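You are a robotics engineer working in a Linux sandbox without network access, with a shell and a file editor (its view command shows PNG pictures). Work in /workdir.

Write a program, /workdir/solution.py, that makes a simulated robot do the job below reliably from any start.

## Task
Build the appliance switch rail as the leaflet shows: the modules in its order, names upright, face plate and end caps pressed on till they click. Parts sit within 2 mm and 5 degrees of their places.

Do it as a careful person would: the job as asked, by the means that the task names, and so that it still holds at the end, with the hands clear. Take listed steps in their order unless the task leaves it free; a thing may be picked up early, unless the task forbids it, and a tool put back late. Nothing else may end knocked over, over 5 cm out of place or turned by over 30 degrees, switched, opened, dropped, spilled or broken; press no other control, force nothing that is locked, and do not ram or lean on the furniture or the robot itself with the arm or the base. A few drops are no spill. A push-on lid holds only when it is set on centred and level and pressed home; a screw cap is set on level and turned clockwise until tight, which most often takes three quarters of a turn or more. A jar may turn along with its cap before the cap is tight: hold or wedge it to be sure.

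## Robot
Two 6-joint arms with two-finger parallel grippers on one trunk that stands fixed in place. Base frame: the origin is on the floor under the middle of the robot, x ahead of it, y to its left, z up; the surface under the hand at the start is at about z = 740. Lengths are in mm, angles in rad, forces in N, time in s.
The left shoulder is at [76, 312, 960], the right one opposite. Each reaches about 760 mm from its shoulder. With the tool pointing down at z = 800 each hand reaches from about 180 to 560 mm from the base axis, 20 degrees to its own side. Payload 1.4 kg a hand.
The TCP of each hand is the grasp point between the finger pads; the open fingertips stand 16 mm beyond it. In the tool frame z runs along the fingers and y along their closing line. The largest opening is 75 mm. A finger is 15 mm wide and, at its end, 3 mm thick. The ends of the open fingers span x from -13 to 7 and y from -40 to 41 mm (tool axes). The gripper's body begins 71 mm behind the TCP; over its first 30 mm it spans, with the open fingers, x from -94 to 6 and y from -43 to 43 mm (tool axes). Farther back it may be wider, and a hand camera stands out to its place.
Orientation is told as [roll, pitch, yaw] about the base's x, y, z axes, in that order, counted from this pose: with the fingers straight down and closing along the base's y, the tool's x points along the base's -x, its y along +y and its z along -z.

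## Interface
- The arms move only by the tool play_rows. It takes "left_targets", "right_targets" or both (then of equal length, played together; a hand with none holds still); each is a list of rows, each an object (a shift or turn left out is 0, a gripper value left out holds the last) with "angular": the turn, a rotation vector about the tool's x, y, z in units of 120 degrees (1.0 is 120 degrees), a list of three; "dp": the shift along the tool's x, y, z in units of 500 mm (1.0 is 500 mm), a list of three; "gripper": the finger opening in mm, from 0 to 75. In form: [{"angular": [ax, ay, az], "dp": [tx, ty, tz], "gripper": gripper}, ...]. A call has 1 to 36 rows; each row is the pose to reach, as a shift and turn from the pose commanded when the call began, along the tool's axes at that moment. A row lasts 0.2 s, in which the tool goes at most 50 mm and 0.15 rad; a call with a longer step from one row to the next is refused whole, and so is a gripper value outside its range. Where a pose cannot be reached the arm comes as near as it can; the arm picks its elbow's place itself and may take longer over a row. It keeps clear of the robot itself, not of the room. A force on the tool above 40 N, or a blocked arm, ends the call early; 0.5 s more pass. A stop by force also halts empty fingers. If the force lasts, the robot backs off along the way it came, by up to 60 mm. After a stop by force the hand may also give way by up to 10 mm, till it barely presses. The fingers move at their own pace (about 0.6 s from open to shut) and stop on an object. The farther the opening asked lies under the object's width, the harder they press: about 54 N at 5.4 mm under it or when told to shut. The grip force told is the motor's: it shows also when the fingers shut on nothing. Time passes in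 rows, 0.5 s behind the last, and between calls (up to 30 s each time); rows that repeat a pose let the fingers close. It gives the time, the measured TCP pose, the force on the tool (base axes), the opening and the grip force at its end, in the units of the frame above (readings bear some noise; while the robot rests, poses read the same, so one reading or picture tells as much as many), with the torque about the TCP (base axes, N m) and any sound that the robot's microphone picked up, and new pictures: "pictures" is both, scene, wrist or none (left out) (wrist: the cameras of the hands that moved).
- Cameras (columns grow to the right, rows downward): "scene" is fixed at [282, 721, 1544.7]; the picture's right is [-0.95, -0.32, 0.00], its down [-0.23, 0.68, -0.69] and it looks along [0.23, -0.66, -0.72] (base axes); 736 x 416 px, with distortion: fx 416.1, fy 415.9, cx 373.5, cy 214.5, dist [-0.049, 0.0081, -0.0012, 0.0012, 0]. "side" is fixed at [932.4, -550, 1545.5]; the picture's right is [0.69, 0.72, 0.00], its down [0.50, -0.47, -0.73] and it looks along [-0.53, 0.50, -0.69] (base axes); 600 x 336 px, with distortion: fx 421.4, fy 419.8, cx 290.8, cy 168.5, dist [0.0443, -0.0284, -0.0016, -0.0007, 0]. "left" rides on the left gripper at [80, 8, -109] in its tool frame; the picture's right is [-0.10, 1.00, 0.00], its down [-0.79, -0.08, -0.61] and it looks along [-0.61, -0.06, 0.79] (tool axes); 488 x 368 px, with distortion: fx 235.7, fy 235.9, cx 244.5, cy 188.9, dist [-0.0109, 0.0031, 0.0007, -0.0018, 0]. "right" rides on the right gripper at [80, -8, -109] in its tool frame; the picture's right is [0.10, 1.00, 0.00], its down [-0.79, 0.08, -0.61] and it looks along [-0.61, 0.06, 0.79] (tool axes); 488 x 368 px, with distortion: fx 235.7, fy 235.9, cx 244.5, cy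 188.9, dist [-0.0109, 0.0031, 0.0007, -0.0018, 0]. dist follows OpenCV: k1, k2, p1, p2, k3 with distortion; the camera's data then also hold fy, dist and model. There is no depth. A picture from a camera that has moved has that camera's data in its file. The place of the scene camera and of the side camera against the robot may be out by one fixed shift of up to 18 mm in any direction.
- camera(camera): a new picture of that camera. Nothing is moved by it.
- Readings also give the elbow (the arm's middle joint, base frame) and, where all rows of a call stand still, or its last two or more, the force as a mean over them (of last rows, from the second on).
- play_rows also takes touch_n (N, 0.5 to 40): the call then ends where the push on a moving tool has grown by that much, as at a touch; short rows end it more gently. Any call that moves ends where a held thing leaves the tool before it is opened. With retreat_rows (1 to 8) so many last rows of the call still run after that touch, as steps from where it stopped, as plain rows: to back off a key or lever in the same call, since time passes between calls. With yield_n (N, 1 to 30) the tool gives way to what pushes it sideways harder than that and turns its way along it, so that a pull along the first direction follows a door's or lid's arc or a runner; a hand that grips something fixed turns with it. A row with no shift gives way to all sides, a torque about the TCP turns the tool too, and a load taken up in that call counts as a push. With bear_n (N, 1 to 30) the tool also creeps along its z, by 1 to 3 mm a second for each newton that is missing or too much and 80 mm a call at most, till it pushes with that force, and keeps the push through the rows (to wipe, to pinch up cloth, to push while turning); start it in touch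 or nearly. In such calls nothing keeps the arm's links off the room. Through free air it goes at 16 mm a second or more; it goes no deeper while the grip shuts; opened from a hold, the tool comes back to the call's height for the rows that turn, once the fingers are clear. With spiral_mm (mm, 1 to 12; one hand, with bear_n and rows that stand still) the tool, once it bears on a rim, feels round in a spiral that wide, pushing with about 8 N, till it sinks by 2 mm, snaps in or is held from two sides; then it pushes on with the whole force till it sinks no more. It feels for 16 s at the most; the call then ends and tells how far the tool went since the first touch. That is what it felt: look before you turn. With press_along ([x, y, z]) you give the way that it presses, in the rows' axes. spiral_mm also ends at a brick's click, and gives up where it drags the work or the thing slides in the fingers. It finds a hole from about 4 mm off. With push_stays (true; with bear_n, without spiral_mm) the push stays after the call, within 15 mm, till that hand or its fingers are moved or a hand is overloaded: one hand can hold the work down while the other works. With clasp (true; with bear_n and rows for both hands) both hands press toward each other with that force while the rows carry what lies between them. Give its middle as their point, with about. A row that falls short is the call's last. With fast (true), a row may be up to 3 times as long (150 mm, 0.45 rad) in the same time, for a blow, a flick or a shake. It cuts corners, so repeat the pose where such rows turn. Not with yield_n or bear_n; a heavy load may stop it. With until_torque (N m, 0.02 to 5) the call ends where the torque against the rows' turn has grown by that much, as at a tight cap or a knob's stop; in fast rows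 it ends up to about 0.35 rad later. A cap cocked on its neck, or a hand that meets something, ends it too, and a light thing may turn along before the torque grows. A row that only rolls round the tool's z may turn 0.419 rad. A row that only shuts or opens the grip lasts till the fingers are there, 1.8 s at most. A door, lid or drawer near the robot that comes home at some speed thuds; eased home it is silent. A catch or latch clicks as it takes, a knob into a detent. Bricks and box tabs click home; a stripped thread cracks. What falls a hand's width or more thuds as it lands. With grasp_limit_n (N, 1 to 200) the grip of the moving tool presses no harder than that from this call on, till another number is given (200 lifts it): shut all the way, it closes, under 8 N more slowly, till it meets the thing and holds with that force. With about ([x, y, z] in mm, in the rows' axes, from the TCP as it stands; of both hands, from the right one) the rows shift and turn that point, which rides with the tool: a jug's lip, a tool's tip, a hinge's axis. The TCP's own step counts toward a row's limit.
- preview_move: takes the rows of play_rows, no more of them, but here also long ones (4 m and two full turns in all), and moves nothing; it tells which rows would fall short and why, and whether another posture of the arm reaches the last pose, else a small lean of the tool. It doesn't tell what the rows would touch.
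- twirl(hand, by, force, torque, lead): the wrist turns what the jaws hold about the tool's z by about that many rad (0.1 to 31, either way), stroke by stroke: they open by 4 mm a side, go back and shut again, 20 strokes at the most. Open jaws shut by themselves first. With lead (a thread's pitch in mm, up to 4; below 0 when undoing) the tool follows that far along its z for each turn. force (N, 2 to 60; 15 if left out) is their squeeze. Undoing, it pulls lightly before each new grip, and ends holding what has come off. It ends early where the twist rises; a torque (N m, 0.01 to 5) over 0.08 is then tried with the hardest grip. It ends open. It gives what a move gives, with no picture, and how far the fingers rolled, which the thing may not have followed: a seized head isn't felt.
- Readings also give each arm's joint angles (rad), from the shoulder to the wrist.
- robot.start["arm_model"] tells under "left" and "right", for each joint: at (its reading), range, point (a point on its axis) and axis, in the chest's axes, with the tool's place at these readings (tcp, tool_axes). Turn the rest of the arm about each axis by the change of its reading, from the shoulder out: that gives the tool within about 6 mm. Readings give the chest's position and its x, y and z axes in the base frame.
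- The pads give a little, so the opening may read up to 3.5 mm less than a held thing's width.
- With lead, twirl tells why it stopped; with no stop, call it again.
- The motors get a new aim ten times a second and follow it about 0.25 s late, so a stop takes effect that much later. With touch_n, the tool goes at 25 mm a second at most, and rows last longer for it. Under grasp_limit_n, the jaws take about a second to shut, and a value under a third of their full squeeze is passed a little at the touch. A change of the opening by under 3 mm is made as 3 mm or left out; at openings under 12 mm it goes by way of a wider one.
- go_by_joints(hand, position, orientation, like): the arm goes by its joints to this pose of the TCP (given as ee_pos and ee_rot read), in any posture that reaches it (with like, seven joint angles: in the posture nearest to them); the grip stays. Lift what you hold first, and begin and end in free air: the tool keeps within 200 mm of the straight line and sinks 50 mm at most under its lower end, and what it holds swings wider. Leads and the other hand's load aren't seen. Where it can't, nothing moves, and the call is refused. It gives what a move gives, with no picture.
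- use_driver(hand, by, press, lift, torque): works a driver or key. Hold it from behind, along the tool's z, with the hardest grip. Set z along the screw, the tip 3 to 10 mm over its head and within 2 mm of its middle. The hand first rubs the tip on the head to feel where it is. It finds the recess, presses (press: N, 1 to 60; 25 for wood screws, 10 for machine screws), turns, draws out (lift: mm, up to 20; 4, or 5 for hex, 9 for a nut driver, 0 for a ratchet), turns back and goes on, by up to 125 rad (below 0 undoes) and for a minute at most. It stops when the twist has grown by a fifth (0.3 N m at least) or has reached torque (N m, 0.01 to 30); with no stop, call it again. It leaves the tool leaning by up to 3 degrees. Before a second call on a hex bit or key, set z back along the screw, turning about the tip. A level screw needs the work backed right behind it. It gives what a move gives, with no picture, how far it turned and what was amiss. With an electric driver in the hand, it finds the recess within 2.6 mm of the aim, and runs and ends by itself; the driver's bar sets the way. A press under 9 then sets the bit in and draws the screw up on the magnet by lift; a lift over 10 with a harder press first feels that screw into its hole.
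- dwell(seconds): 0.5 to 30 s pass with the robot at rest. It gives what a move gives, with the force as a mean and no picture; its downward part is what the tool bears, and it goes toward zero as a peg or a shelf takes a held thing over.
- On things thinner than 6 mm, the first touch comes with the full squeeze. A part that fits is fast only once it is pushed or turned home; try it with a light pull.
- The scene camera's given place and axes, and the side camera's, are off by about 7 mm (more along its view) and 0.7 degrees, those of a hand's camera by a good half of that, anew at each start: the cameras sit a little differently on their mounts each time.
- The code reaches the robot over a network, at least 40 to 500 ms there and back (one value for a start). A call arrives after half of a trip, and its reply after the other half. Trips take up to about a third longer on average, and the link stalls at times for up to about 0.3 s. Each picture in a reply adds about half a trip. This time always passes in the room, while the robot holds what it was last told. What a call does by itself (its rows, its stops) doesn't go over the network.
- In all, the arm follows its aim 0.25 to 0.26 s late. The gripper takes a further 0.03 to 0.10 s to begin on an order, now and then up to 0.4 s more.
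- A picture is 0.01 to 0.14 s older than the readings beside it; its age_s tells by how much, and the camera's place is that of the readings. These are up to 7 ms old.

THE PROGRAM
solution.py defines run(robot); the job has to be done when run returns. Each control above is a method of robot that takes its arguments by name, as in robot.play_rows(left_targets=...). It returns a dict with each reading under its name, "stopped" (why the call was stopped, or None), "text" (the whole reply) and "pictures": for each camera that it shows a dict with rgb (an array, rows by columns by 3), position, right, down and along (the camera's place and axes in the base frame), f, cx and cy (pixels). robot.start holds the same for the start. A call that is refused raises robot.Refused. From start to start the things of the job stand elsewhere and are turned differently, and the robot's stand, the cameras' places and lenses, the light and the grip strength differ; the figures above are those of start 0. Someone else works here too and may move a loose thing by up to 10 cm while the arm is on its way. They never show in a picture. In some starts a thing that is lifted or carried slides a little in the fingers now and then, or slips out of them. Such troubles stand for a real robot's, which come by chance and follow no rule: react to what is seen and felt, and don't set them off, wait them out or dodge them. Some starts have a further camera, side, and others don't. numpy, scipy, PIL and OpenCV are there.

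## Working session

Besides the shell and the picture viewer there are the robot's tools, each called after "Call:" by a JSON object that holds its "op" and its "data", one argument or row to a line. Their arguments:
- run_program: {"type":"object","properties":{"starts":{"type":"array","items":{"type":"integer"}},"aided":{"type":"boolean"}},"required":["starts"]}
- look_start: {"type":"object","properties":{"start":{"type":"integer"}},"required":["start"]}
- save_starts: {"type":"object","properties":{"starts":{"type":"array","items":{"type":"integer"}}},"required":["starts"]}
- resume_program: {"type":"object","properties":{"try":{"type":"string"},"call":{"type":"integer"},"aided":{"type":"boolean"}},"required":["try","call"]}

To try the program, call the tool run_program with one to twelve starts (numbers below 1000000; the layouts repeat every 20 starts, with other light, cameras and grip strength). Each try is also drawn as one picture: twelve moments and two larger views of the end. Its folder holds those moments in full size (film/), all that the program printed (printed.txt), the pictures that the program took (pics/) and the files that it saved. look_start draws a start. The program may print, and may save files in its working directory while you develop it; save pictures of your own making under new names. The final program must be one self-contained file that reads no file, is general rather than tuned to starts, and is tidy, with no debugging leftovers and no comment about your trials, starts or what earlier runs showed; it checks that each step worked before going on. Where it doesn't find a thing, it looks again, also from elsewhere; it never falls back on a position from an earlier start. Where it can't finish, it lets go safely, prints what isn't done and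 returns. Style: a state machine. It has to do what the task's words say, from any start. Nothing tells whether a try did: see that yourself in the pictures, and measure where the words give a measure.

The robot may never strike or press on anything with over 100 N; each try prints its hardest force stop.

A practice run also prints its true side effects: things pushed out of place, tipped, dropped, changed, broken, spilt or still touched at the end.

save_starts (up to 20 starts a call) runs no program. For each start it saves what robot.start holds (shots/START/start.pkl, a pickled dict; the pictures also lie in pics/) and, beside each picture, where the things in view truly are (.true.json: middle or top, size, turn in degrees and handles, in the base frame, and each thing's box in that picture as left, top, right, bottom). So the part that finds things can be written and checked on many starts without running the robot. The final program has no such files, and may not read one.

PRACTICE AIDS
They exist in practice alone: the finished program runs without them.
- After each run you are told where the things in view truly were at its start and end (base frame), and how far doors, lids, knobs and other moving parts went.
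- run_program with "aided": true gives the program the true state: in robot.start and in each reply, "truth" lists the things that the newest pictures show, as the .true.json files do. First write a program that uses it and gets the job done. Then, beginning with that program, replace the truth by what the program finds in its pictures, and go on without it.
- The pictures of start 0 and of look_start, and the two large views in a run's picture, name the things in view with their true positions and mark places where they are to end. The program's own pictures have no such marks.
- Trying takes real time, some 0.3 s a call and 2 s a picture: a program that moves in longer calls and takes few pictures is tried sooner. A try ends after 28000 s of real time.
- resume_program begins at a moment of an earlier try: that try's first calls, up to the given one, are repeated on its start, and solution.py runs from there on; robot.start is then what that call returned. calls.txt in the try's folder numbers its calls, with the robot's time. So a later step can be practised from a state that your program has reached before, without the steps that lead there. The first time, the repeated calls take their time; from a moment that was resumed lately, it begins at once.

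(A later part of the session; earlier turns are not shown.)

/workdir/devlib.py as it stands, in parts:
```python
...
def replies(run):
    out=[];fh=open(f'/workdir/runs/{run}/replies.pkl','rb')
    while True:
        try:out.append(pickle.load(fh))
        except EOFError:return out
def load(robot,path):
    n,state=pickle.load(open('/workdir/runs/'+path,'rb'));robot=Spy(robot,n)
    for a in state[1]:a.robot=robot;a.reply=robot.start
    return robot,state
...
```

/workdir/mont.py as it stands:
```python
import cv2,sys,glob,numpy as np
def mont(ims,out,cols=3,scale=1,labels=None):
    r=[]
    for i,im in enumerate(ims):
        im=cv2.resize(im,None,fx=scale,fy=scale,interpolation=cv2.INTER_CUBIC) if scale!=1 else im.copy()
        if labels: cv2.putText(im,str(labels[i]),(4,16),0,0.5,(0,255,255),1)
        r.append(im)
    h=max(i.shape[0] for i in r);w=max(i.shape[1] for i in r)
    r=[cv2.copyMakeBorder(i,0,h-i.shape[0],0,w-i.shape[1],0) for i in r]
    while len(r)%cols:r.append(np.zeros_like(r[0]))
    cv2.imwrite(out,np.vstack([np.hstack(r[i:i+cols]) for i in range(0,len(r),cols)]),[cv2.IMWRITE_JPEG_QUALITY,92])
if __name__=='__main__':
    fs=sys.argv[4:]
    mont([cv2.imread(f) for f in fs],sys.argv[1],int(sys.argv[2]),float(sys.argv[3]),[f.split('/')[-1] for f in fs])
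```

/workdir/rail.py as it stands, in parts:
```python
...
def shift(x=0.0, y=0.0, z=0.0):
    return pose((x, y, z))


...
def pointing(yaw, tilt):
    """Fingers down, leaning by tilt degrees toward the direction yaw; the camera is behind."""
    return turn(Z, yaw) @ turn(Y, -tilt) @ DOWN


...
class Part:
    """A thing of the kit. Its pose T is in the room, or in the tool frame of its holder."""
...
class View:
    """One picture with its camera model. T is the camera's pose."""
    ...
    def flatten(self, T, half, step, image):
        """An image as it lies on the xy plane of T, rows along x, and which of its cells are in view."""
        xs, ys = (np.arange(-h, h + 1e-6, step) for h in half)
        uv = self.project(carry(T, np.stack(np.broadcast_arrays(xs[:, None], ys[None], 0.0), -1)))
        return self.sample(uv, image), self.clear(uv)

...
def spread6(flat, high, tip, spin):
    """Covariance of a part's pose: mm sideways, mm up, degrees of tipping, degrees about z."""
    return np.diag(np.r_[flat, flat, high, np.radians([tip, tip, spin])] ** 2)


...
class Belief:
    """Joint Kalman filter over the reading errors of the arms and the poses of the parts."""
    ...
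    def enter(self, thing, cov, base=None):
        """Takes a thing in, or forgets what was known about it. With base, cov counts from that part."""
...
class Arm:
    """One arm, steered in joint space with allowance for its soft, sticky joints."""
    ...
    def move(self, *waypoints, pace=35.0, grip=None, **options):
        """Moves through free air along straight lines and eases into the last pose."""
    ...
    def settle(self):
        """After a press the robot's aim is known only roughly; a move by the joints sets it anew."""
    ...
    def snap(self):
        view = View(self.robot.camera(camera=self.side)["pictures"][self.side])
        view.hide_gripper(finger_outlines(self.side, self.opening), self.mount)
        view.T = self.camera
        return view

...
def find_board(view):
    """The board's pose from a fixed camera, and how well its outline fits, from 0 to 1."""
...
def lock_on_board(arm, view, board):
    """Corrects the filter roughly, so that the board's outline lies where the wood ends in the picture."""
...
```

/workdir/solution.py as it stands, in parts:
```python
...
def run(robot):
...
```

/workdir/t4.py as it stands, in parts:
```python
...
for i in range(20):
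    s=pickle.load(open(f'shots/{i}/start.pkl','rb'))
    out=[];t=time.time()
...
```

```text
truly, at the start (base frame, mm): module grid middle [571.0, 45.0, 768.0], turned -90.0 degrees; red hob module middle [493.0, -225.0, 774.0], turned -90.0 degrees; white fuse module middle [493.0, 250.0, 774.0], turned -90.0 degrees; blue fridge module middle [568.0, 415.0, 774.0], turned -90.0 degrees; white fuse module middle [493.0, 380.0, 774.0], turned -90.0 degrees; yellow hood module middle [493.0, 315.0, 774.0], turned -90.0 degrees; white fuse module middle [568.0, -325.0, 774.0], turned -90.0 degrees; green washer module middle [493.0, -160.0, 774.0], turned -90.0 degrees; white fuse module middle [493.0, -290.0, 774.0], turned -90.0 degrees; face plate middle [656.0, 45.0, 767.0], turned -90.0 degrees; end cap middle [493.0, 445.0, 766.0], turned -90.0 degrees; end cap middle [493.0, -355.0, 766.0], turned -90.0 degrees
truly, at the end (base frame, mm): module grid middle [571.0, 45.0, 768.0], turned -90.0 degrees; red hob module middle [493.0, -225.0, 774.0], turned -90.0 degrees; white fuse module middle [493.0, 250.0, 774.0], turned -90.0 degrees; blue fridge module middle [568.0, 415.0, 774.0], turned -90.0 degrees; white fuse module middle [493.0, 380.0, 774.0], turned -90.0 degrees; yellow hood module middle [493.0, 315.0, 774.0], turned -90.0 degrees; white fuse module middle [568.0, -325.0, 774.0], turned -90.0 degrees; green washer module middle [493.0, -160.0, 774.0], turned -90.0 degrees; white fuse module middle [493.0, -290.0, 774.0], turned -90.0 degrees; face plate middle [656.0, 45.0, 767.0], turned -90.0 degrees; end cap middle [493.0, 445.0, 766.0], turned -90.0 degrees; end cap middle [493.0, -355.0, 766.0], turned -90.0 degrees; aluminium trough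 middle [484.0, 56.0, 769.0], turned -90.0 degrees; switch kit board middle [568.0, 45.0, 751.0], turned -90.0 degrees; laser bracket middle [873.0, -310.0, 1041.0], slid to -0.0 (shut 0.0, open 160.0)
truly, parts that move: laser bracket slides from 0 (shut) to 160 (open) mm: -0 at the start, -0 to -0 on the way, -0 at the end
look 3 left corr [-0.7  1.3  3.3 -0.7  0.3 -0.6] board:187/0.76 cpu 0.1
end lock 0.41 board [581.9  40.6 752. ] 0.08 sag [ 0.6 -3.6  4.3  8.  -1.7 -0.6]
look 6 right corr [-0.9 -1.9  1.2  0.1  0.2 -0.1] board:190/0.96 cpu 0.1
end lock 0.42 board [578.  40. 752.] -0.31 sag [ 0.5 -1.4  0.6 -2.7 -0.5  0.6]
Traceback (most recent call last):
  File "solution.py", line 16, in run
    arm.move(board.T@shift(-70,arm.sign*50,220)@pointing(0,15));look(arm,'mid')
    ~~~~~~~~^^^^^^^^^^^^^^^^^^^^^^^^^^^^^^^^^^^^^^^^^^^^^^^^^^^
  File "/workdir/rail.py", line 786, in move
    self.follow(poses, grip=grip, **options)
    ~~~~~~~~~~~^^^^^^^^^^^^^^^^^^^^^^^^^^^^^
  File "/workdir/rail.py", line 760, in follow
    previous, links = links, self.joints_for(T, links)
                             ~~~~~~~~~~~~~~~^^^^^^^^^^
  File "/workdir/rail.py", line 677, in joints_for
    raise OutOfReach(f"the {self.side} hand can't reach {T[:3, 3].round()}")
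rail.OutOfReach: the left hand can't reach [505. 121. 970.]

start 33: the program crashed; ended at 23 s after 14 calls; force stops 0; side effects: none; picture: runs/016_start33/film.png
truly, at the start (base frame, mm): module grid middle [571.0, 45.0, 768.0], turned -90.0 degrees; red hob module middle [493.0, -225.0, 774.0], turned -90.0 degrees; white fuse module middle [493.0, 250.0, 774.0], turned -90.0 degrees; blue fridge module middle [568.0, 415.0, 774.0], turned -90.0 degrees; white fuse module middle [493.0, 380.0, 774.0], turned -90.0 degrees; yellow hood module middle [493.0, 315.0, 774.0], turned -90.0 degrees; white fuse module middle [568.0, -325.0, 774.0], turned -90.0 degrees; green washer module middle [493.0, -160.0, 774.0], turned -90.0 degrees; white fuse module middle [493.0, -290.0, 774.0], turned -90.0 degrees; face plate middle [656.0, 45.0, 767.0], turned -90.0 degrees; end cap middle [493.0, 445.0, 766.0], turned -90.0 degrees; end cap middle [493.0, -355.0, 766.0], turned -90.0 degrees; aluminium trough middle [484.0, 56.0, 769.0], turned -90.0 degrees; switch kit board middle [568.0, 45.0, 751.0], turned -90.0 degrees
truly, at the end (base frame, mm): module grid middle [571.0, 45.0, 768.0], turned -90.0 degrees; red hob module middle [493.0, -225.0, 774.0], turned -90.0 degrees; white fuse module middle [493.0, 250.0, 774.0], turned -90.0 degrees; blue fridge module middle [568.0, 415.0, 774.0], turned -90.0 degrees; white fuse module middle [493.0, 380.0, 774.0], turned -90.0 degrees; yellow hood module middle [493.0, 315.0, 774.0], turned -90.0 degrees; white fuse module middle [568.0, -325.0, 774.0], turned -90.0 degrees; green washer module middle [493.0, -160.0, 774.0], turned -90.0 degrees; white fuse module middle [493.0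, -290.0, 774.0], turned -90.0 degrees; face plate middle [656.0, 45.0, 767.0], turned -90.0 degrees; end cap middle [493.0, 445.0, 766.0], turned -90.0 degrees; end cap middle [493.0, -355.0, 766.0], turned -90.0 degrees; aluminium trough middle [484.0, 56.0, 769.0], turned -90.0 degrees; switch kit board middle [568.0, 45.0, 751.0], turned -90.0 degrees; switch rail leaflet middle [839.0, 176.0, 873.0], turned -92.0 degrees; laser bracket middle [873.0, -310.0, 1041.0], slid to -0.0 (shut 0.0, open 160.0)
truly, parts that move: laser bracket slides from 0 (shut) to 160 (open) mm: -0 at the start, -0 to -0 on the way, -0 at the end
look 3 left corr [-0.5  1.3  0.5  0.2 -0.1  0.4] board:220/0.93 cpu 0.1
end lock 0.47 board [554.1  52.3 752. ] -0.99 sag [-0.7 -2.8  2.2 -2.5  1.2  1.1]
look 6 right corr [ 2.7  1.  -4.8  0.3 -0.3  0.1] board:224/0.96 cpu 0.1
end lock 0.51 board [554.4  52.6 752. ] -1.25 sag [-0.2 -2.8  2.4 -1.4 -1.6  0.3]
look 8 left corr [-2.1  0.7  1.6  0.2 -0.1  0. ] board:172/0.83 cpu 0.1
mid lock 0.35 board [562.4  43.6 752. ] -0.33 sag [ 0.  -6.1  8.7 -7.7  0.4  0.6]
look 10 left corr [-4.  -0.5  1.6 -0.  -0.   0.1]  cpu 0.1
leaf lock 0 board [562.8  43.5 751.9] -0.35 sag [ 0.7 -3.9  4.4 -5.9 -2.1  0.5]
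look 12 left corr [-1.1  0.7  0.2  0.   0.   0.2] board:18/0.78 cpu 0.1
leaf lock 0 board [562.7  43.5 751.9] -0.46 sag [ 0.7 -3.9  2.2 -1.9 -0.3  0.3]
look 14 left corr [ 1.  -0.9 -2.  -0.  -0.4  0.3] board:172/0.87 cpu 0.1
low lock 0.37 board [567.8  40.9 751.9] -1.11 sag [ 0.4 -6.4  5.  -4.2  1.   0.2]
Traceback (most recent call last):
  File "solution.py", line 16, in run
    arm.move(board.T@shift(-70,arm.sign*50,220)@pointing(0,15));look(arm,'mid')
    ~~~~~~~~^^^^^^^^^^^^^^^^^^^^^^^^^^^^^^^^^^^^^^^^^^^^^^^^^^^
  File "/workdir/rail.py", line 786, in move
    self.follow(poses, grip=grip, **options)
    ~~~~~~~~~~~^^^^^^^^^^^^^^^^^^^^^^^^^^^^^
  File "/workdir/rail.py", line 760, in follow
    previous, links = links, self.joints_for(T, links)
                             ~~~~~~~~~~~~~~~^^^^^^^^^^
  File "/workdir/rail.py", line 677, in joints_for
    raise OutOfReach(f"the {self.side} hand can't reach {T[:3, 3].round()}")
rail.OutOfReach: the right hand can't reach [483. -67. 974.]

start 34: the program crashed; ended at 22 s after 14 calls; force stops 0; side effects: none; picture: runs/016_start34/film.png
truly, at the start (base frame, mm): module grid middle [571.0, 45.0, 768.0], turned -90.0 degrees; red hob module middle [493.0, -225.0, 774.0], turned -90.0 degrees; white fuse module middle [493.0, 250.0, 774.0], turned -90.0 degrees; blue fridge module middle [568.0, 415.0, 774.0], turned -90.0 degrees; white fuse module middle [493.0, 380.0, 774.0], turned -90.0 degrees; yellow hood module middle [493.0, 315.0, 774.0], turned -90.0 degrees; white fuse module middle [568.0, -325.0, 774.0], turned -90.0 degrees; green washer module middle [493.0, -160.0, 774.0], turned -90.0 degrees; white fuse module middle [493.0, -290.0, 774.0], turned -90.0 degrees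; face plate middle [656.0, 45.0, 767.0], turned -90.0 degrees; end cap middle [493.0, 445.0, 766.0], turned -90.0 degrees; end cap middle [493.0, -355.0, 766.0], turned -90.0 degrees; aluminium trough middle [484.0, 56.0, 769.0], turned -90.0 degrees; switch kit board middle [568.0, 45.0, 751.0], turned -90.0 degrees
truly, at the end (base frame, mm): module grid middle [571.0, 45.0, 768.0], turned -90.0 degrees; red hob module middle [493.0, -225.0, 774.0], turned -90.0 degrees; white fuse module middle [493.0, 250.0, 774.0], turned -90.0 degrees; blue fridge module middle [568.0, 415.0, 774.0], turned -90.0 degrees; white fuse module middle [493.0, 380.0, 774.0], turned -90.0 degrees; yellow hood module middle [493.0, 315.0, 774.0], turned -90.0 degrees; white fuse module middle [568.0, -325.0, 774.0], turned -90.0 degrees; green washer module middle [493.0, -160.0, 774.0], turned -90.0 degrees; white fuse module middle [493.0, -290.0, 774.0], turned -90.0 degrees; face plate middle [656.0, 45.0, 767.0], turned -90.0 degrees; end cap middle [493.0, 445.0, 766.0], turned -90.0 degrees; end cap middle [493.0, -355.0, 766.0], turned -90.0 degrees; aluminium trough middle [484.0, 56.0, 769.0], turned -90.0 degrees; switch kit board middle [568.0, 45.0, 751.0], turned -90.0 degrees; laser bracket middle [873.0, -310.0, 1041.0], slid to -0.0 (shut 0.0, open 160.0)
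truly, parts that move: laser bracket slides from 0 (shut) to 160 (open) mm: -0 at the start, -0 to -0 on the way, -0 at the end
look 3 left corr [-0.3  0.8  3.3  0.3  0.5  0.5] board:211/0.95 cpu 0.1
end lock 0.4 board [567.9  51.3 752. ] -0.04 sag [-0.3 -4.7  8.  -6.1 -0.1 -0.3]
look 6 right corr [-2.3 -1.2  6.2  0.   0.6  0.4] board:217/0.98 cpu 0.1
end lock 0.43 board [566.1  50.4 752. ] -0.11 sag [ 0.4 -3.   3.1 -2.7 -1.3  0.9]
look 8 left corr [ 1.1 -1.7  1.1 -0.   0.2  0.1] board:142/0.94 cpu 0.1
mid lock 0.2 board [566.7  48.1 752. ] 0.35 sag [ 0.8 -6.2  9.3 -6.1  0.5 -1.3]
look 10 left corr [-1.1 -0.2  0.  -0.  -0.  -0.1]  cpu 0.0
leaf lock 0 board [566.7  48.1 752. ] 0.36 sag [ 1.6 -2.4  3.  -5.1  0.5 -0.3]
look 12 left corr [-0.3  0.2 -0.  -0.  -0.   0. ]  cpu 0.0
leaf lock 0 board [566.6  48.2 752. ] 0.35 sag [ 0.6 -1.3 -1.1 -1.9 -1.2 -0.3]
look 14 left corr [-1.   1.   2.3  0.   0.2  0.1] board:146/0.92 cpu 0.1
low lock 0.29 board [567.7  47.7 752. ] 0.15 sag [ 0.2  0.7 -8.7  4.   0.6 -1.3]
Traceback (most recent call last):
  File "solution.py", line 16, in run
    arm.move(board.T@shift(-70,arm.sign*50,220)@pointing(0,15));look(arm,'mid')
    ~~~~~~~~^^^^^^^^^^^^^^^^^^^^^^^^^^^^^^^^^^^^^^^^^^^^^^^^^^^
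  File "/workdir/rail.py", line 786, in move
    self.follow(poses, grip=grip, **options)
    ~~~~~~~~~~~^^^^^^^^^^^^^^^^^^^^^^^^^^^^^
  File "/workdir/rail.py", line 760, in follow
    previous, links = links, self.joints_for(T, links)
                             ~~~~~~~~~~~~~~~^^^^^^^^^^
  File "/workdir/rail.py", line 677, in joints_for
    raise OutOfReach(f"the {self.side} hand can't reach {T[:3, 3].round()}")
rail.OutOfReach: the right hand can't reach [489. -71. 974.]

start 36: the program crashed; ended at 22 s after 14 calls; force stops 0; side effects: none; picture: runs/016_start36/film.png
truly, at the start (base frame, mm): module grid middle [571.0, 45.0, 768.0], turned -90.0 degrees; red hob module middle [493.0, -225.0, 774.0], turned -90.0 degrees; white fuse module middle [493.0, 250.0, 774.0], turned -90.0 degrees; blue fridge module middle [568.0, 415.0, 774.0], turned -90.0 degrees; white fuse module middle [493.0, 380.0, 774.0], turned -90.0 degrees; yellow hood module middle [493.0, 315.0, 774.0], turned -90.0 degrees; white fuse module middle [568.0, -325.0, 774.0], turned -90.0 degrees; green washer module middle [493.0, -160.0, 774.0], turned -90.0 degrees; white fuse module middle [493.0, -290.0, 774.0], turned -90.0 degrees; face plate middle [656.0, 45.0, 767.0], turned -90.0 degrees; end cap middle [493.0, 445.0, 766.0], turned -90.0 degrees; end cap middle [493.0, -355.0, 766.0], turned -90.0 degrees; aluminium trough middle [484.0, 56.0, 769.0], turned -90.0 degrees; switch kit board middle [568.0, 45.0, 751.0], turned -90.0 degrees
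truly, at the end (base frame, mm): module grid middle [571.0, 45.0, 768.0], turned -90.0 degrees; red hob module middle [493.0, -225.0, 774.0], turned -90.0 degrees; white fuse module middle [493.0, 250.0, 774.0], turned -90.0 degrees; blue fridge module middle [568.0, 415.0, 774.0], turned -90.0 degrees; white fuse module middle [493.0, 380.0, 774.0], turned -90.0 degrees; yellow hood module middle [493.0, 315.0, 774.0], turned -90.0 degrees; white fuse module middle [568.0, -325.0, 774.0], turned -90.0 degrees; green washer module middle [493.0, -160.0, 774.0], turned -90.0 degrees; white fuse module middle [493.0, -290.0, 774.0], turned -90.0 degrees; face plate middle [656.0, 45.0, 767.0], turned -90.0 degrees; end cap middle [493.0, 445.0, 766.0], turned -90.0 degrees; end cap middle [493.0, -355.0, 766.0], turned -90.0 degrees; aluminium trough middle [484.0, 56.0, 769.0], turned -90.0 degrees; switch kit board middle [568.0, 45.0, 751.0], turned -90.0 degrees; switch rail leaflet middle [837.0, 154.0, 873.0], turned -92.0 degrees; laser bracket middle [873.0, -310.0, 1041.0], slid to -0.0 (shut 0.0, open 160.0)
truly, parts that move: laser bracket slides from 0 (shut) to 160 (open) mm: -0 at the start, -0 to -0 on the way, -0 at the end
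look 3 left corr [ 0.2 -0.4 -1.4  0.2 -0.2 -0.1] board:211/0.98 cpu 0.1
end lock 0.46 board [563.3  52.5 752. ] -0.02 sag [ 0.  -3.3  2.5 -3.5  0.6  2.4]
look 6 right corr [-0.4  2.1  1.4  0.5 -0.2  0.3] board:219/0.98 cpu 0.1
end lock 0.46 board [563.2  49.8 752. ] -0.11 sag [ 0.3 -3.   2.4 -2.8 -1.7  2.3]
look 8 left corr [-1.2 -0.1  0.9  0.1 -0.1  0.2] board:145/0.98 cpu 0.1
mid lock 0.31 board [565.6  48.4 752. ] 0.1 sag [ 0.7 -1.1 -0.8 -2.4 -0.4  0.1]
look 10 left corr [ 8.3  0.7 -2.5 -0.   0.2  0. ] board:34/0.76 cpu 0.1
leaf lock 0 board [565.2  48.4 751.9] 0.14 sag [-0.  -4.9  2.1 -6.1 -0.4 -1.2]
look 12 left corr [-0.9  0.   0.  -0.  -0.1 -0. ]  cpu 0.0
leaf lock 0 board [565.2  48.4 751.9] 0.14 sag [-0.3 -4.6  6.9 -8.6 -1.9 -0.6]
look 14 left corr [-1.9  2.1  1.1  0.2 -0.3 -0.1] board:146/0.95 cpu 0.1
low lock 0.32 board [565.3  48.9 751.9] -0.12 sag [-1.9 -3.1  6.1 -9.5 -0.6  0.8]
Traceback (most recent call last):
  File "solution.py", line 16, in run
    arm.move(board.T@shift(-70,arm.sign*50,220)@pointing(0,15));look(arm,'mid')
    ~~~~~~~~^^^^^^^^^^^^^^^^^^^^^^^^^^^^^^^^^^^^^^^^^^^^^^^^^^^
  File "/workdir/rail.py", line 786, in move
    self.follow(poses, grip=grip, **options)
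    ~~~~~~~~~~~^^^^^^^^^^^^^^^^^^^^^^^^^^^^^
  File "/workdir/rail.py", line 760, in follow
    previous, links = links, self.joints_for(T, links)
                             ~~~~~~~~~~~~~~~^^^^^^^^^^
  File "/workdir/rail.py", line 677, in joints_for
    raise OutOfReach(f"the {self.side} hand can't reach {T[:3, 3].round()}")
rail.OutOfReach: the right hand can't reach [485. -70. 975.]

start 38: the program crashed; ended at 9 s after 6 calls; force stops 0; side effects: none; picture: runs/016_start38/film.png
truly, at the start (base frame, mm): module grid middle [571.0, 45.0, 768.0], turned -90.0 degrees; red hob module middle [493.0, -225.0, 774.0], turned -90.0 degrees; white fuse module middle [493.0, 250.0, 774.0], turned -90.0 degrees; blue fridge module middle [568.0, 415.0, 774.0], turned -90.0 degrees; white fuse module middle [493.0, 380.0, 774.0], turned -90.0 degrees; yellow hood module middle [493.0, 315.0, 774.0], turned -90.0 degrees; white fuse module middle [568.0, -325.0, 774.0], turned -90.0 degrees; green washer module middle [493.0, -160.0, 774.0], turned -90.0 degrees; white fuse module middle [493.0, -290.0, 774.0], turned -90.0 degrees; face plate middle [656.0, 45.0, 767.0], turned -90.0 degrees; end cap middle [493.0, 445.0, 766.0], turned -90.0 degrees; end cap middle [493.0, -355.0, 766.0], turned -90.0 degrees; aluminium trough middle [484.0, 56.0, 769.0], turned -90.0 degrees; switch kit board middle [568.0, 45.0, 751.0], turned -90.0 degrees
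truly, at the end (base frame, mm): module grid middle [571.0, 45.0, 768.0], turned -90.0 degrees; red hob module middle [493.0, -225.0, 774.0], turned -90.0 degrees; white fuse module middle [493.0, 250.0, 774.0], turned -90.0 degrees; blue fridge module middle [568.0, 415.0, 774.0], turned -90.0 degrees; white fuse module middle [493.0, 380.0, 774.0], turned -90.0 degrees; yellow hood module middle [493.0, 315.0, 774.0], turned -90.0 degrees; white fuse module middle [568.0, -325.0, 774.0], turned -90.0 degrees; green washer module middle [493.0, -160.0, 774.0], turned -90.0 degrees; white fuse module middle [493.0, -290.0, 774.0], turned -90.0 degrees; face plate middle [656.0, 45.0, 767.0], turned -90.0 degrees; end cap middle [493.0, 445.0, 766.0], turned -90.0 degrees; end cap middle [493.0, -355.0, 766.0], turned -90.0 degrees; aluminium trough middle [484.0, 56.0, 769.0], turned -90.0 degrees; switch kit board middle [568.0, 45.0, 751.0], turned -90.0 degrees; laser bracket middle [873.0, -310.0, 1041.0], slid to -0.0 (shut 0.0, open 160.0)
truly, parts that move: laser bracket slides from 0 (shut) to 160 (open) mm: -0 at the start, -0 to -0 on the way, -0 at the end
look 3 left corr [-0.   1.9  4.2 -0.1  0.1  0.2] board:209/0.98 cpu 0.1
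end lock 0.46 board [568.   42.4 752. ] -1.39 sag [ 0.6 -2.9 -0.  -3.3  2.6  1.6]
look 6 right corr [ 2.5  0.7 -3.4  0.2 -0.4 -0.2] board:198/0.97 cpu 0.1
end lock 0.44 board [562.7  39.3 752. ] -1.48 sag [ 0.1 -2.5  1.  -3.  -2.8  1.6]
Traceback (most recent call last):
  File "solution.py", line 16, in run
    arm.move(board.T@shift(-70,arm.sign*50,220)@pointing(0,15));look(arm,'mid')
    ~~~~~~~~^^^^^^^^^^^^^^^^^^^^^^^^^^^^^^^^^^^^^^^^^^^^^^^^^^^
  File "/workdir/rail.py", line 786, in move
    self.follow(poses, grip=grip, **options)
    ~~~~~~~~~~~^^^^^^^^^^^^^^^^^^^^^^^^^^^^^
  File "/workdir/rail.py", line 760, in follow
    previous, links = links, self.joints_for(T, links)
                             ~~~~~~~~~~~~~~~^^^^^^^^^^
  File "/workdir/rail.py", line 677, in joints_for
    raise OutOfReach(f"the {self.side} hand can't reach {T[:3, 3].round()}")
rail.OutOfReach: the left hand can't reach [492. 104. 973.]

start 39: the program crashed; ended at 22 s after 14 calls; force stops 0; side effects: none; picture: runs/016_start39/film.png
truly, at the start (base frame, mm): module grid middle [571.0, 45.0, 768.0], turned -90.0 degrees; red hob module middle [493.0, -225.0, 774.0], turned -90.0 degrees; white fuse module middle [493.0, 250.0, 774.0], turned -90.0 degrees; blue fridge module middle [568.0, 415.0, 774.0], turned -90.0 degrees; white fuse module middle [493.0, 380.0, 774.0], turned -90.0 degrees; yellow hood module middle [493.0, 315.0, 774.0], turned -90.0 degrees; white fuse module middle [568.0, -325.0, 774.0], turned -90.0 degrees; green washer module middle [493.0, -160.0, 774.0], turned -90.0 degrees; white fuse module middle [493.0, -290.0, 774.0], turned -90.0 degrees; face plate middle [656.0, 45.0, 767.0], turned -90.0 degrees; end cap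 middle [493.0, 445.0, 766.0], turned -90.0 degrees; end cap middle [493.0, -355.0, 766.0], turned -90.0 degrees; aluminium trough middle [484.0, 56.0, 769.0], turned -90.0 degrees; switch kit board middle [568.0, 45.0, 751.0], turned -90.0 degrees
truly, at the end (base frame, mm): module grid middle [571.0, 45.0, 768.0], turned -90.0 degrees; red hob module middle [493.0, -225.0, 774.0], turned -90.0 degrees; white fuse module middle [493.0, 250.0, 774.0], turned -90.0 degrees; blue fridge module middle [568.0, 415.0, 774.0], turned -90.0 degrees; white fuse module middle [493.0, 380.0, 774.0], turned -90.0 degrees; yellow hood module middle [493.0, 315.0, 774.0], turned -90.0 degrees; white fuse module middle [568.0, -325.0, 774.0], turned -90.0 degrees; green washer module middle [493.0, -160.0, 774.0], turned -90.0 degrees; white fuse module middle [493.0, -290.0, 774.0], turned -90.0 degrees; face plate middle [656.0, 45.0, 767.0], turned -90.0 degrees; end cap middle [493.0, 445.0, 766.0], turned -90.0 degrees; end cap middle [493.0, -355.0, 766.0], turned -90.0 degrees; aluminium trough middle [484.0, 56.0, 769.0], turned -90.0 degrees; switch kit board middle [568.0, 45.0, 751.0], turned -90.0 degrees; switch rail leaflet middle [830.0, 143.0, 873.0], turned -90.0 degrees; laser bracket middle [873.0, -310.0, 1041.0], slid to -0.0 (shut 0.0, open 160.0)
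truly, parts that move: laser bracket slides from 0 (shut) to 160 (open) mm: -0 at the start, -0 to -0 on the way, -0 at the end
look 3 left corr [-0.4  0.5 -3.   0.5 -0.3  0.3] board:216/0.96 cpu 0.1
end lock 0.48 board [560.6  46.  752. ] 0.41 sag [-0.9 -2.7  1.6 -2.2  1.3 -0.3]
look 6 right corr [ 1.7  1.4 -0.8  0.3 -0.3  0.1] board:208/0.98 cpu 0.1
end lock 0.48 board [550.5  44.7 752. ] -0.53 sag [ 0.6 -4.5  6.8 -4.6 -0.3  0.1]
look 8 left corr [-2.4  1.9  1.3 -0.1 -0.   0.2] board:148/0.93 cpu 0.1
mid lock 0.31 board [550.8  41.4 752. ] 0.3 sag [ 0.4 -1.9 -0.5 -0.4  0.4 -0.6]
look 10 left corr [ 8.7  1.4 -2.4  0.   0.2  0.8] board:36/0.67 cpu 0.1
leaf lock 0 board [551.3  41.  751.9] 0.21 sag [ 0.1 -2.6 -3.1 -0.3  0.4  0.5]
look 12 left corr [-1.5  0.1  0.2 -0.  -0.1 -0.3]  cpu 0.0
leaf lock 0 board [551.   41.  751.9] 0.23 sag [-0.  -2.3 -3.3  1.5 -1.7  0.8]
look 14 left corr [-2.2  1.4 -0.1  0.  -0.6  0.2] board:149/0.94 cpu 0.1
low lock 0.31 board [553.   40.7 751.9] -0.08 sag [ 0.1 -3.9  0.4 -1.4 -0.4  0.1]
Traceback (most recent call last):
  File "solution.py", line 16, in run
    arm.move(board.T@shift(-70,arm.sign*50,220)@pointing(0,15));look(arm,'mid')
    ~~~~~~~~^^^^^^^^^^^^^^^^^^^^^^^^^^^^^^^^^^^^^^^^^^^^^^^^^^^
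  File "/workdir/rail.py", line 786, in move
    self.follow(poses, grip=grip, **options)
    ~~~~~~~~~~~^^^^^^^^^^^^^^^^^^^^^^^^^^^^^
  File "/workdir/rail.py", line 760, in follow
    previous, links = links, self.joints_for(T, links)
                             ~~~~~~~~~~~~~~~^^^^^^^^^^
  File "/workdir/rail.py", line 677, in joints_for
    raise OutOfReach(f"the {self.side} hand can't reach {T[:3, 3].round()}")
rail.OutOfReach: the right hand can't reach [479. -39. 974.]
```

```bash
cd /workdir; ls runs/016_start20/pics/*.png; python3 - <<'EOF'
import cv2,glob,numpy as np
from mont import mont
ims=[];lab=[]
for s in(20,23,33):
    f=sorted(glob.glob(f'runs/016_start{s}/pics/*left.png'))
    for g in f[3:5]: ims.append(cv2.rotate(cv2.imread(g),cv2.ROTATE_180));lab.append(g[-22:])
mont(ims,'v/a.jpg',2,1.2,lab)
EOF
```

```text
runs/016_start20/pics/000_left.png
runs/016_start20/pics/000_right.png
runs/016_start20/pics/000_scene.png
runs/016_start20/pics/000_side.png
runs/016_start20/pics/003_left.png
runs/016_start20/pics/007_right.png
runs/016_start20/pics/010_left.png
runs/016_start20/pics/012_left.png
runs/016_start20/pics/015_left.png
runs/016_start20/pics/017_left.png
```

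View /workdir/v/a.jpg

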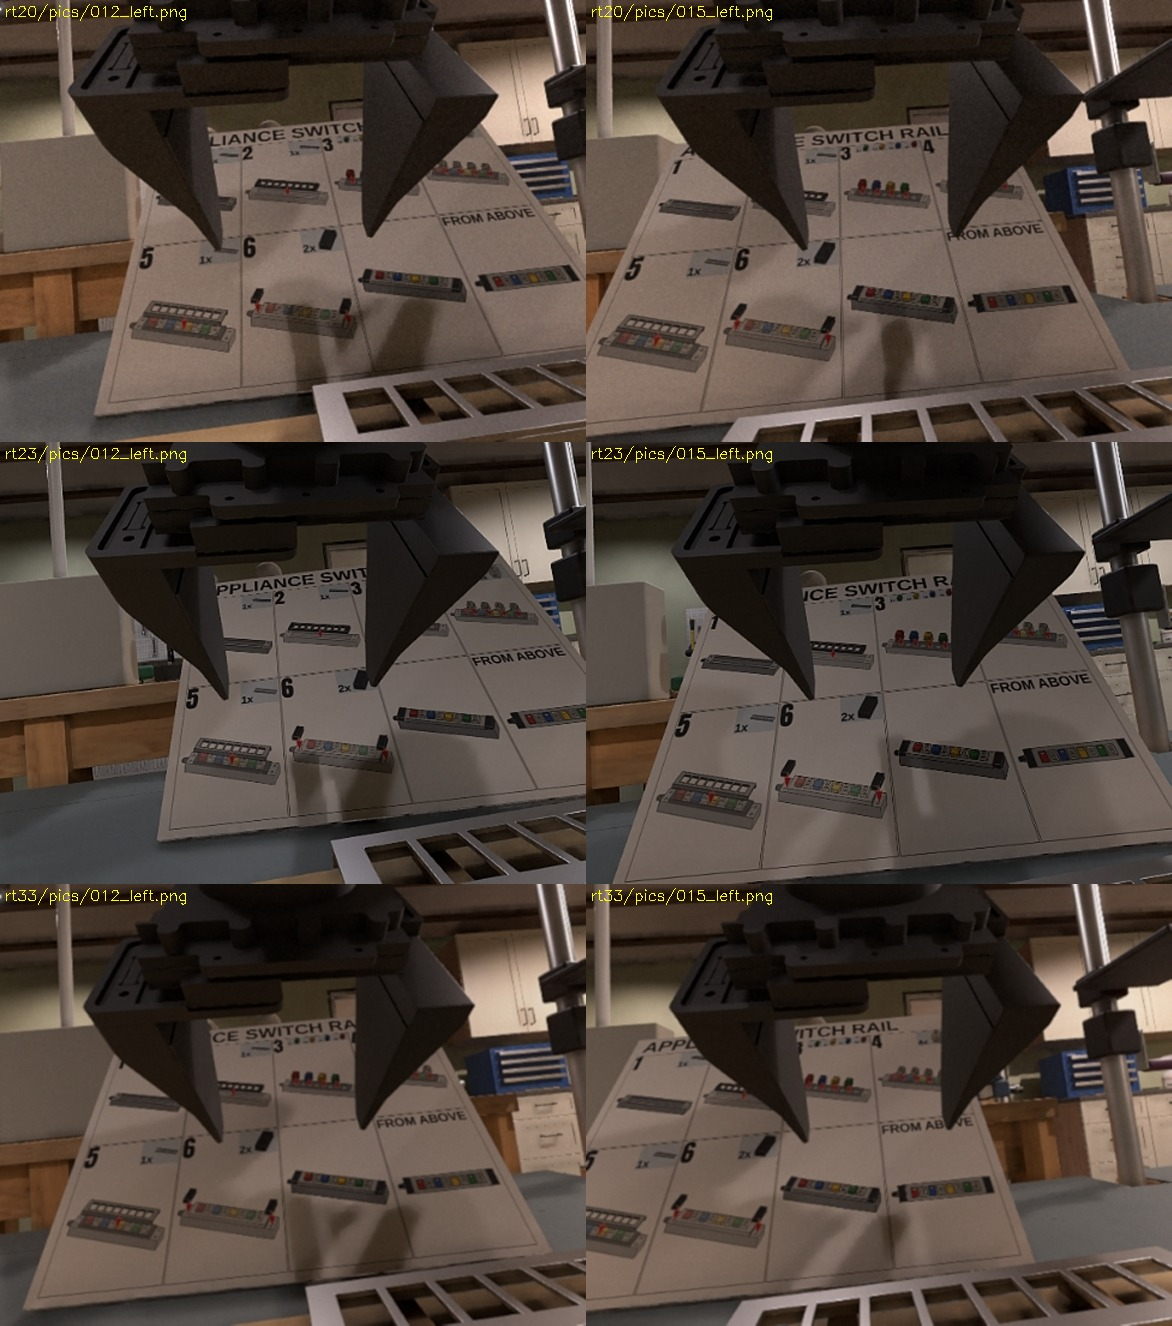

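Call:
{"op": "save_starts", "data": {
  "starts": [20,23,25,27,29,30,32,33,34,36,38,39]
}}

```text
shots/20: start.pkl, pics/000_scene.true.json, pics/000_right.true.json, pics/000_left.true.json, pics/000_side.true.json
shots/23: start.pkl, pics/000_scene.true.json, pics/000_right.true.json, pics/000_left.true.json, pics/000_side.true.json
shots/25: start.pkl, pics/000_scene.true.json, pics/000_right.true.json, pics/000_left.true.json, pics/000_side.true.json
shots/27: start.pkl, pics/000_scene.true.json, pics/000_right.true.json, pics/000_left.true.json, pics/000_side.true.json
shots/29: start.pkl, pics/000_scene.true.json, pics/000_right.true.json, pics/000_left.true.json, pics/000_side.true.json
shots/30: start.pkl, pics/000_scene.true.json, pics/000_right.true.json, pics/000_left.true.json, pics/000_side.true.json
shots/32: start.pkl, pics/000_scene.true.json, pics/000_right.true.json, pics/000_left.true.json, pics/000_side.true.json
shots/33: start.pkl, pics/000_scene.true.json, pics/000_right.true.json, pics/000_left.true.json, pics/000_side.true.json
shots/34: start.pkl, pics/000_scene.true.json, pics/000_right.true.json, pics/000_left.true.json, pics/000_side.true.json
shots/36: start.pkl, pics/000_scene.true.json, pics/000_right.true.json, pics/000_left.true.json, pics/000_side.true.json
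shots/38: start.pkl, pics/000_scene.true.json, pics/000_right.true.json, pics/000_left.true.json, pics/000_side.true.json
shots/39: start.pkl, pics/000_scene.true.json, pics/000_right.true.json, pics/000_left.true.json, pics/000_side.true.json
```

```bash
cd /workdir; python3 - <<'EOF'
import cv2,glob,numpy as np
from mont import mont
def crop(f,box,k):
    im=cv2.rotate(cv2.imread(f),cv2.ROTATE_180)[box[1]:box[3],box[0]:box[2]]
    return cv2.resize((255*(im/255.)**.7).astype(np.uint8),None,fx=k,fy=k,interpolation=cv2.INTER_CUBIC)
a=crop('runs/016_start20/pics/017_left.png',(100,200,400,368),2.5)
b=crop('runs/002_start1/pics/040_left.png',(0,50,200,218),2.5)
c=crop('runs/002_start1/pics/015_left.png',(0,220,300,368),2.5)
d=crop('runs/002_start1/pics/044_right.png',(230,180,430,328),2.5)
cv2.imwrite('v/a.jpg',np.vstack([np.hstack([a,b]),np.hstack([c,d])]))
EOF
```

```text
(no output)
```

View /workdir/v/a.jpg

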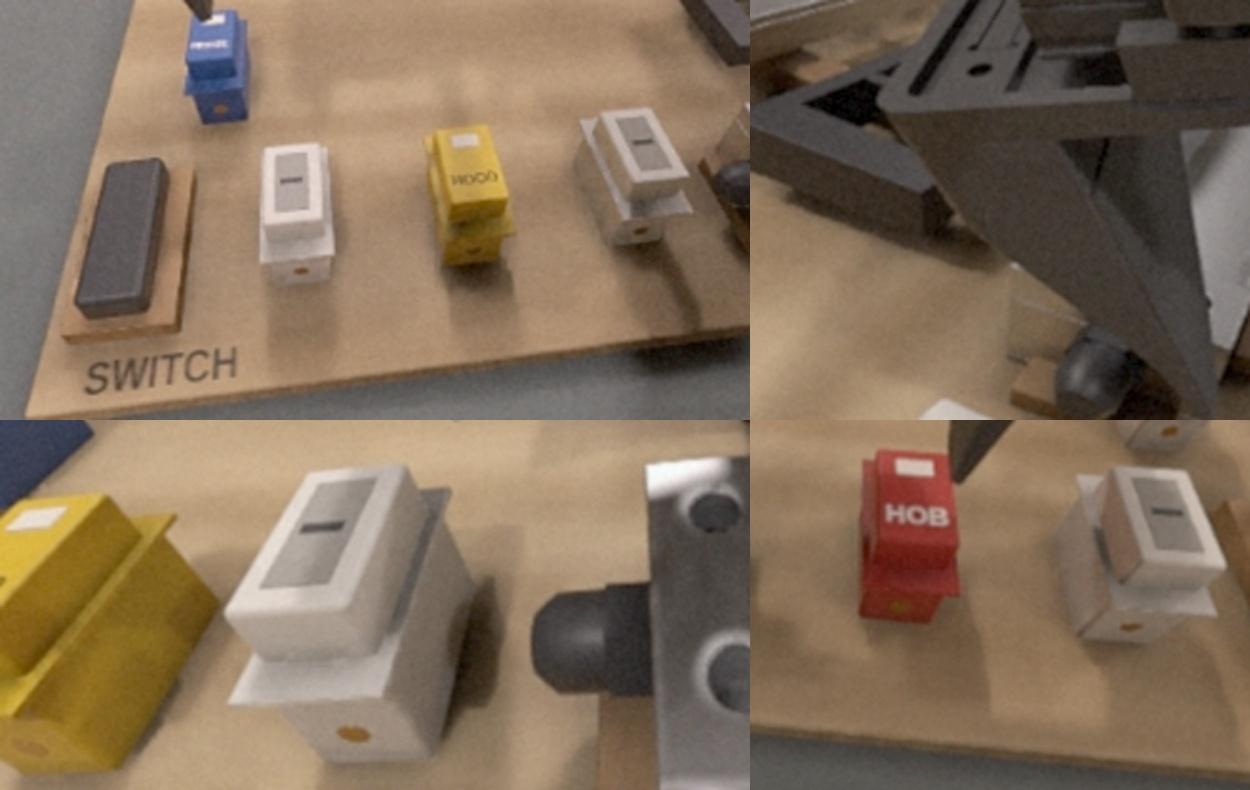

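```bash
cd /workdir; cat >> devlib.py <<'EOF'
class Replay:
    """plays back the replies of a run, whatever is asked"""
    class Refused(Exception):pass
    def __init__(s,run):
        import glob,json
        s.log=replies(run);s.n=0;s.last=None
        s.start=pickle.load(open('/workdir/runs/%s/start.pkl'%run if os.path.exists('/workdir/runs/%s/start.pkl'%run) else '/workdir/shots/%s/start.pkl'%run.split('start')[1],'rb'))
        s.pics=[f for f in sorted(glob.glob(f'/workdir/runs/{run}/pics/*.png'),key=lambda f:int(f.split('/')[-1].split('_')[0])) if '/000_' not in f]
    def __getattr__(s,k):
        if k.startswith('_'): raise AttributeError(k)
        def g(**kw):
            import json
            n,name,kw0,r=s.log[s.n];s.n+=1;assert name==k,(name,k,n)
            if k=='camera':
                f=s.pics.pop(0);d=json.load(open(f[:-3]+'json'));d['rgb']=cv2.imread(f)[...,::-1].copy();r=dict(r,pictures={kw['camera']:d})
            return r
        return g
EOF
cat runs/016_start20/pics/003_left.json | head -c 600; cat > t5.py <<'EOF'
from devlib import *
import rail,io,contextlib
rail.Arm.look=_look=__import__('devlib')._look
out=[]
for s in(20,23,25,27,29,30,32,33,34,36,38,39):
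    robot=Replay(f'016_start{s}');B=Belief();L,R=A=[Arm(robot,x,B) for x in('left','right')]
    fit,T=find_board(View(robot.start['pictures']['scene']))
    board=Part('board','board',T);B.enter(board,spread6(14,.5,.05,1.2))
    def look(arm,tag):
        view=arm.snap()
        if tag!='leaf':lock_on_board(arm,view,board);arm.look(view=view)
        view.maps=None;out.append((s,tag,arm.side,view,board.T.copy()))
    try:
      for arm in A:
        arm.settle()
        arm.move(board.T@shift(-95,arm.sign*260,230)@pointing(0,10));look(arm,'end')
      arm=L
      arm.move(board.T@shift(-70,arm.sign*50,220)@pointing(0,15));look(arm,'mid')
      for y in(110,30):
        arm.move(board.T@shift(100,arm.sign*y,130)@pointing(0,55));look(arm,'leaf')
      arm.move(board.T@shift(-70,arm.sign*100,200)@pointing(0,15),board.T@shift(-70,arm.sign*300,170)@pointing(0,10));look(arm,'low')
    except Exception as e: print(s,repr(e)[:80])
pickle.dump(out,open('tmp/views.pkl','wb'));print(len(out))
ims=[]
for s,tag,side,v,Tb in out:
    if tag=='low' and s in(20,33,36):
        ims.append(np.hstack([v.flatten(Tb@shift(x-568,y-45,43.7),(20,15),.2,v.rgb)[0][::-1,::-1] for x,y in[(493,315),(568,415),(493,380)]]))
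a=np.vstack(ims)
ims=[]
for i in(1,4,12):
    v=View(pickle.load(open(f'shots/{i}/start.pkl','rb'))['pictures']['scene'])
    ims.append(v.flatten(shift(500,315,770),(60,120),.6,v.rgb)[0])
b=np.vstack(ims)
cv2.imwrite('v/a.jpg',np.hstack([a[:600],b[:600]])[...,::-1])
EOF
python3 t5.py
```

```text
{"position": [379.3, 317.3, 1074.1], "right": [0.1005, 0.9948, 0.0176], "down": [0.6773, -0.0813, 0.7313], "along": [0.7288, -0.0616, -0.6818], "f": 235.7, "cx": 244.5, "cy": 188.9, "fy": 235.9, "dist": [-0.0109, 0.0031, 0.0007, -0.0018, 0], "model": "radial", "age_s": 0.042}29 OutOfReach("the left hand can't reach [504. 100. 972.]")
32 OutOfReach("the left hand can't reach [505. 121. 970.]")
38 OutOfReach("the left hand can't reach [492. 104. 973.]")
60
```

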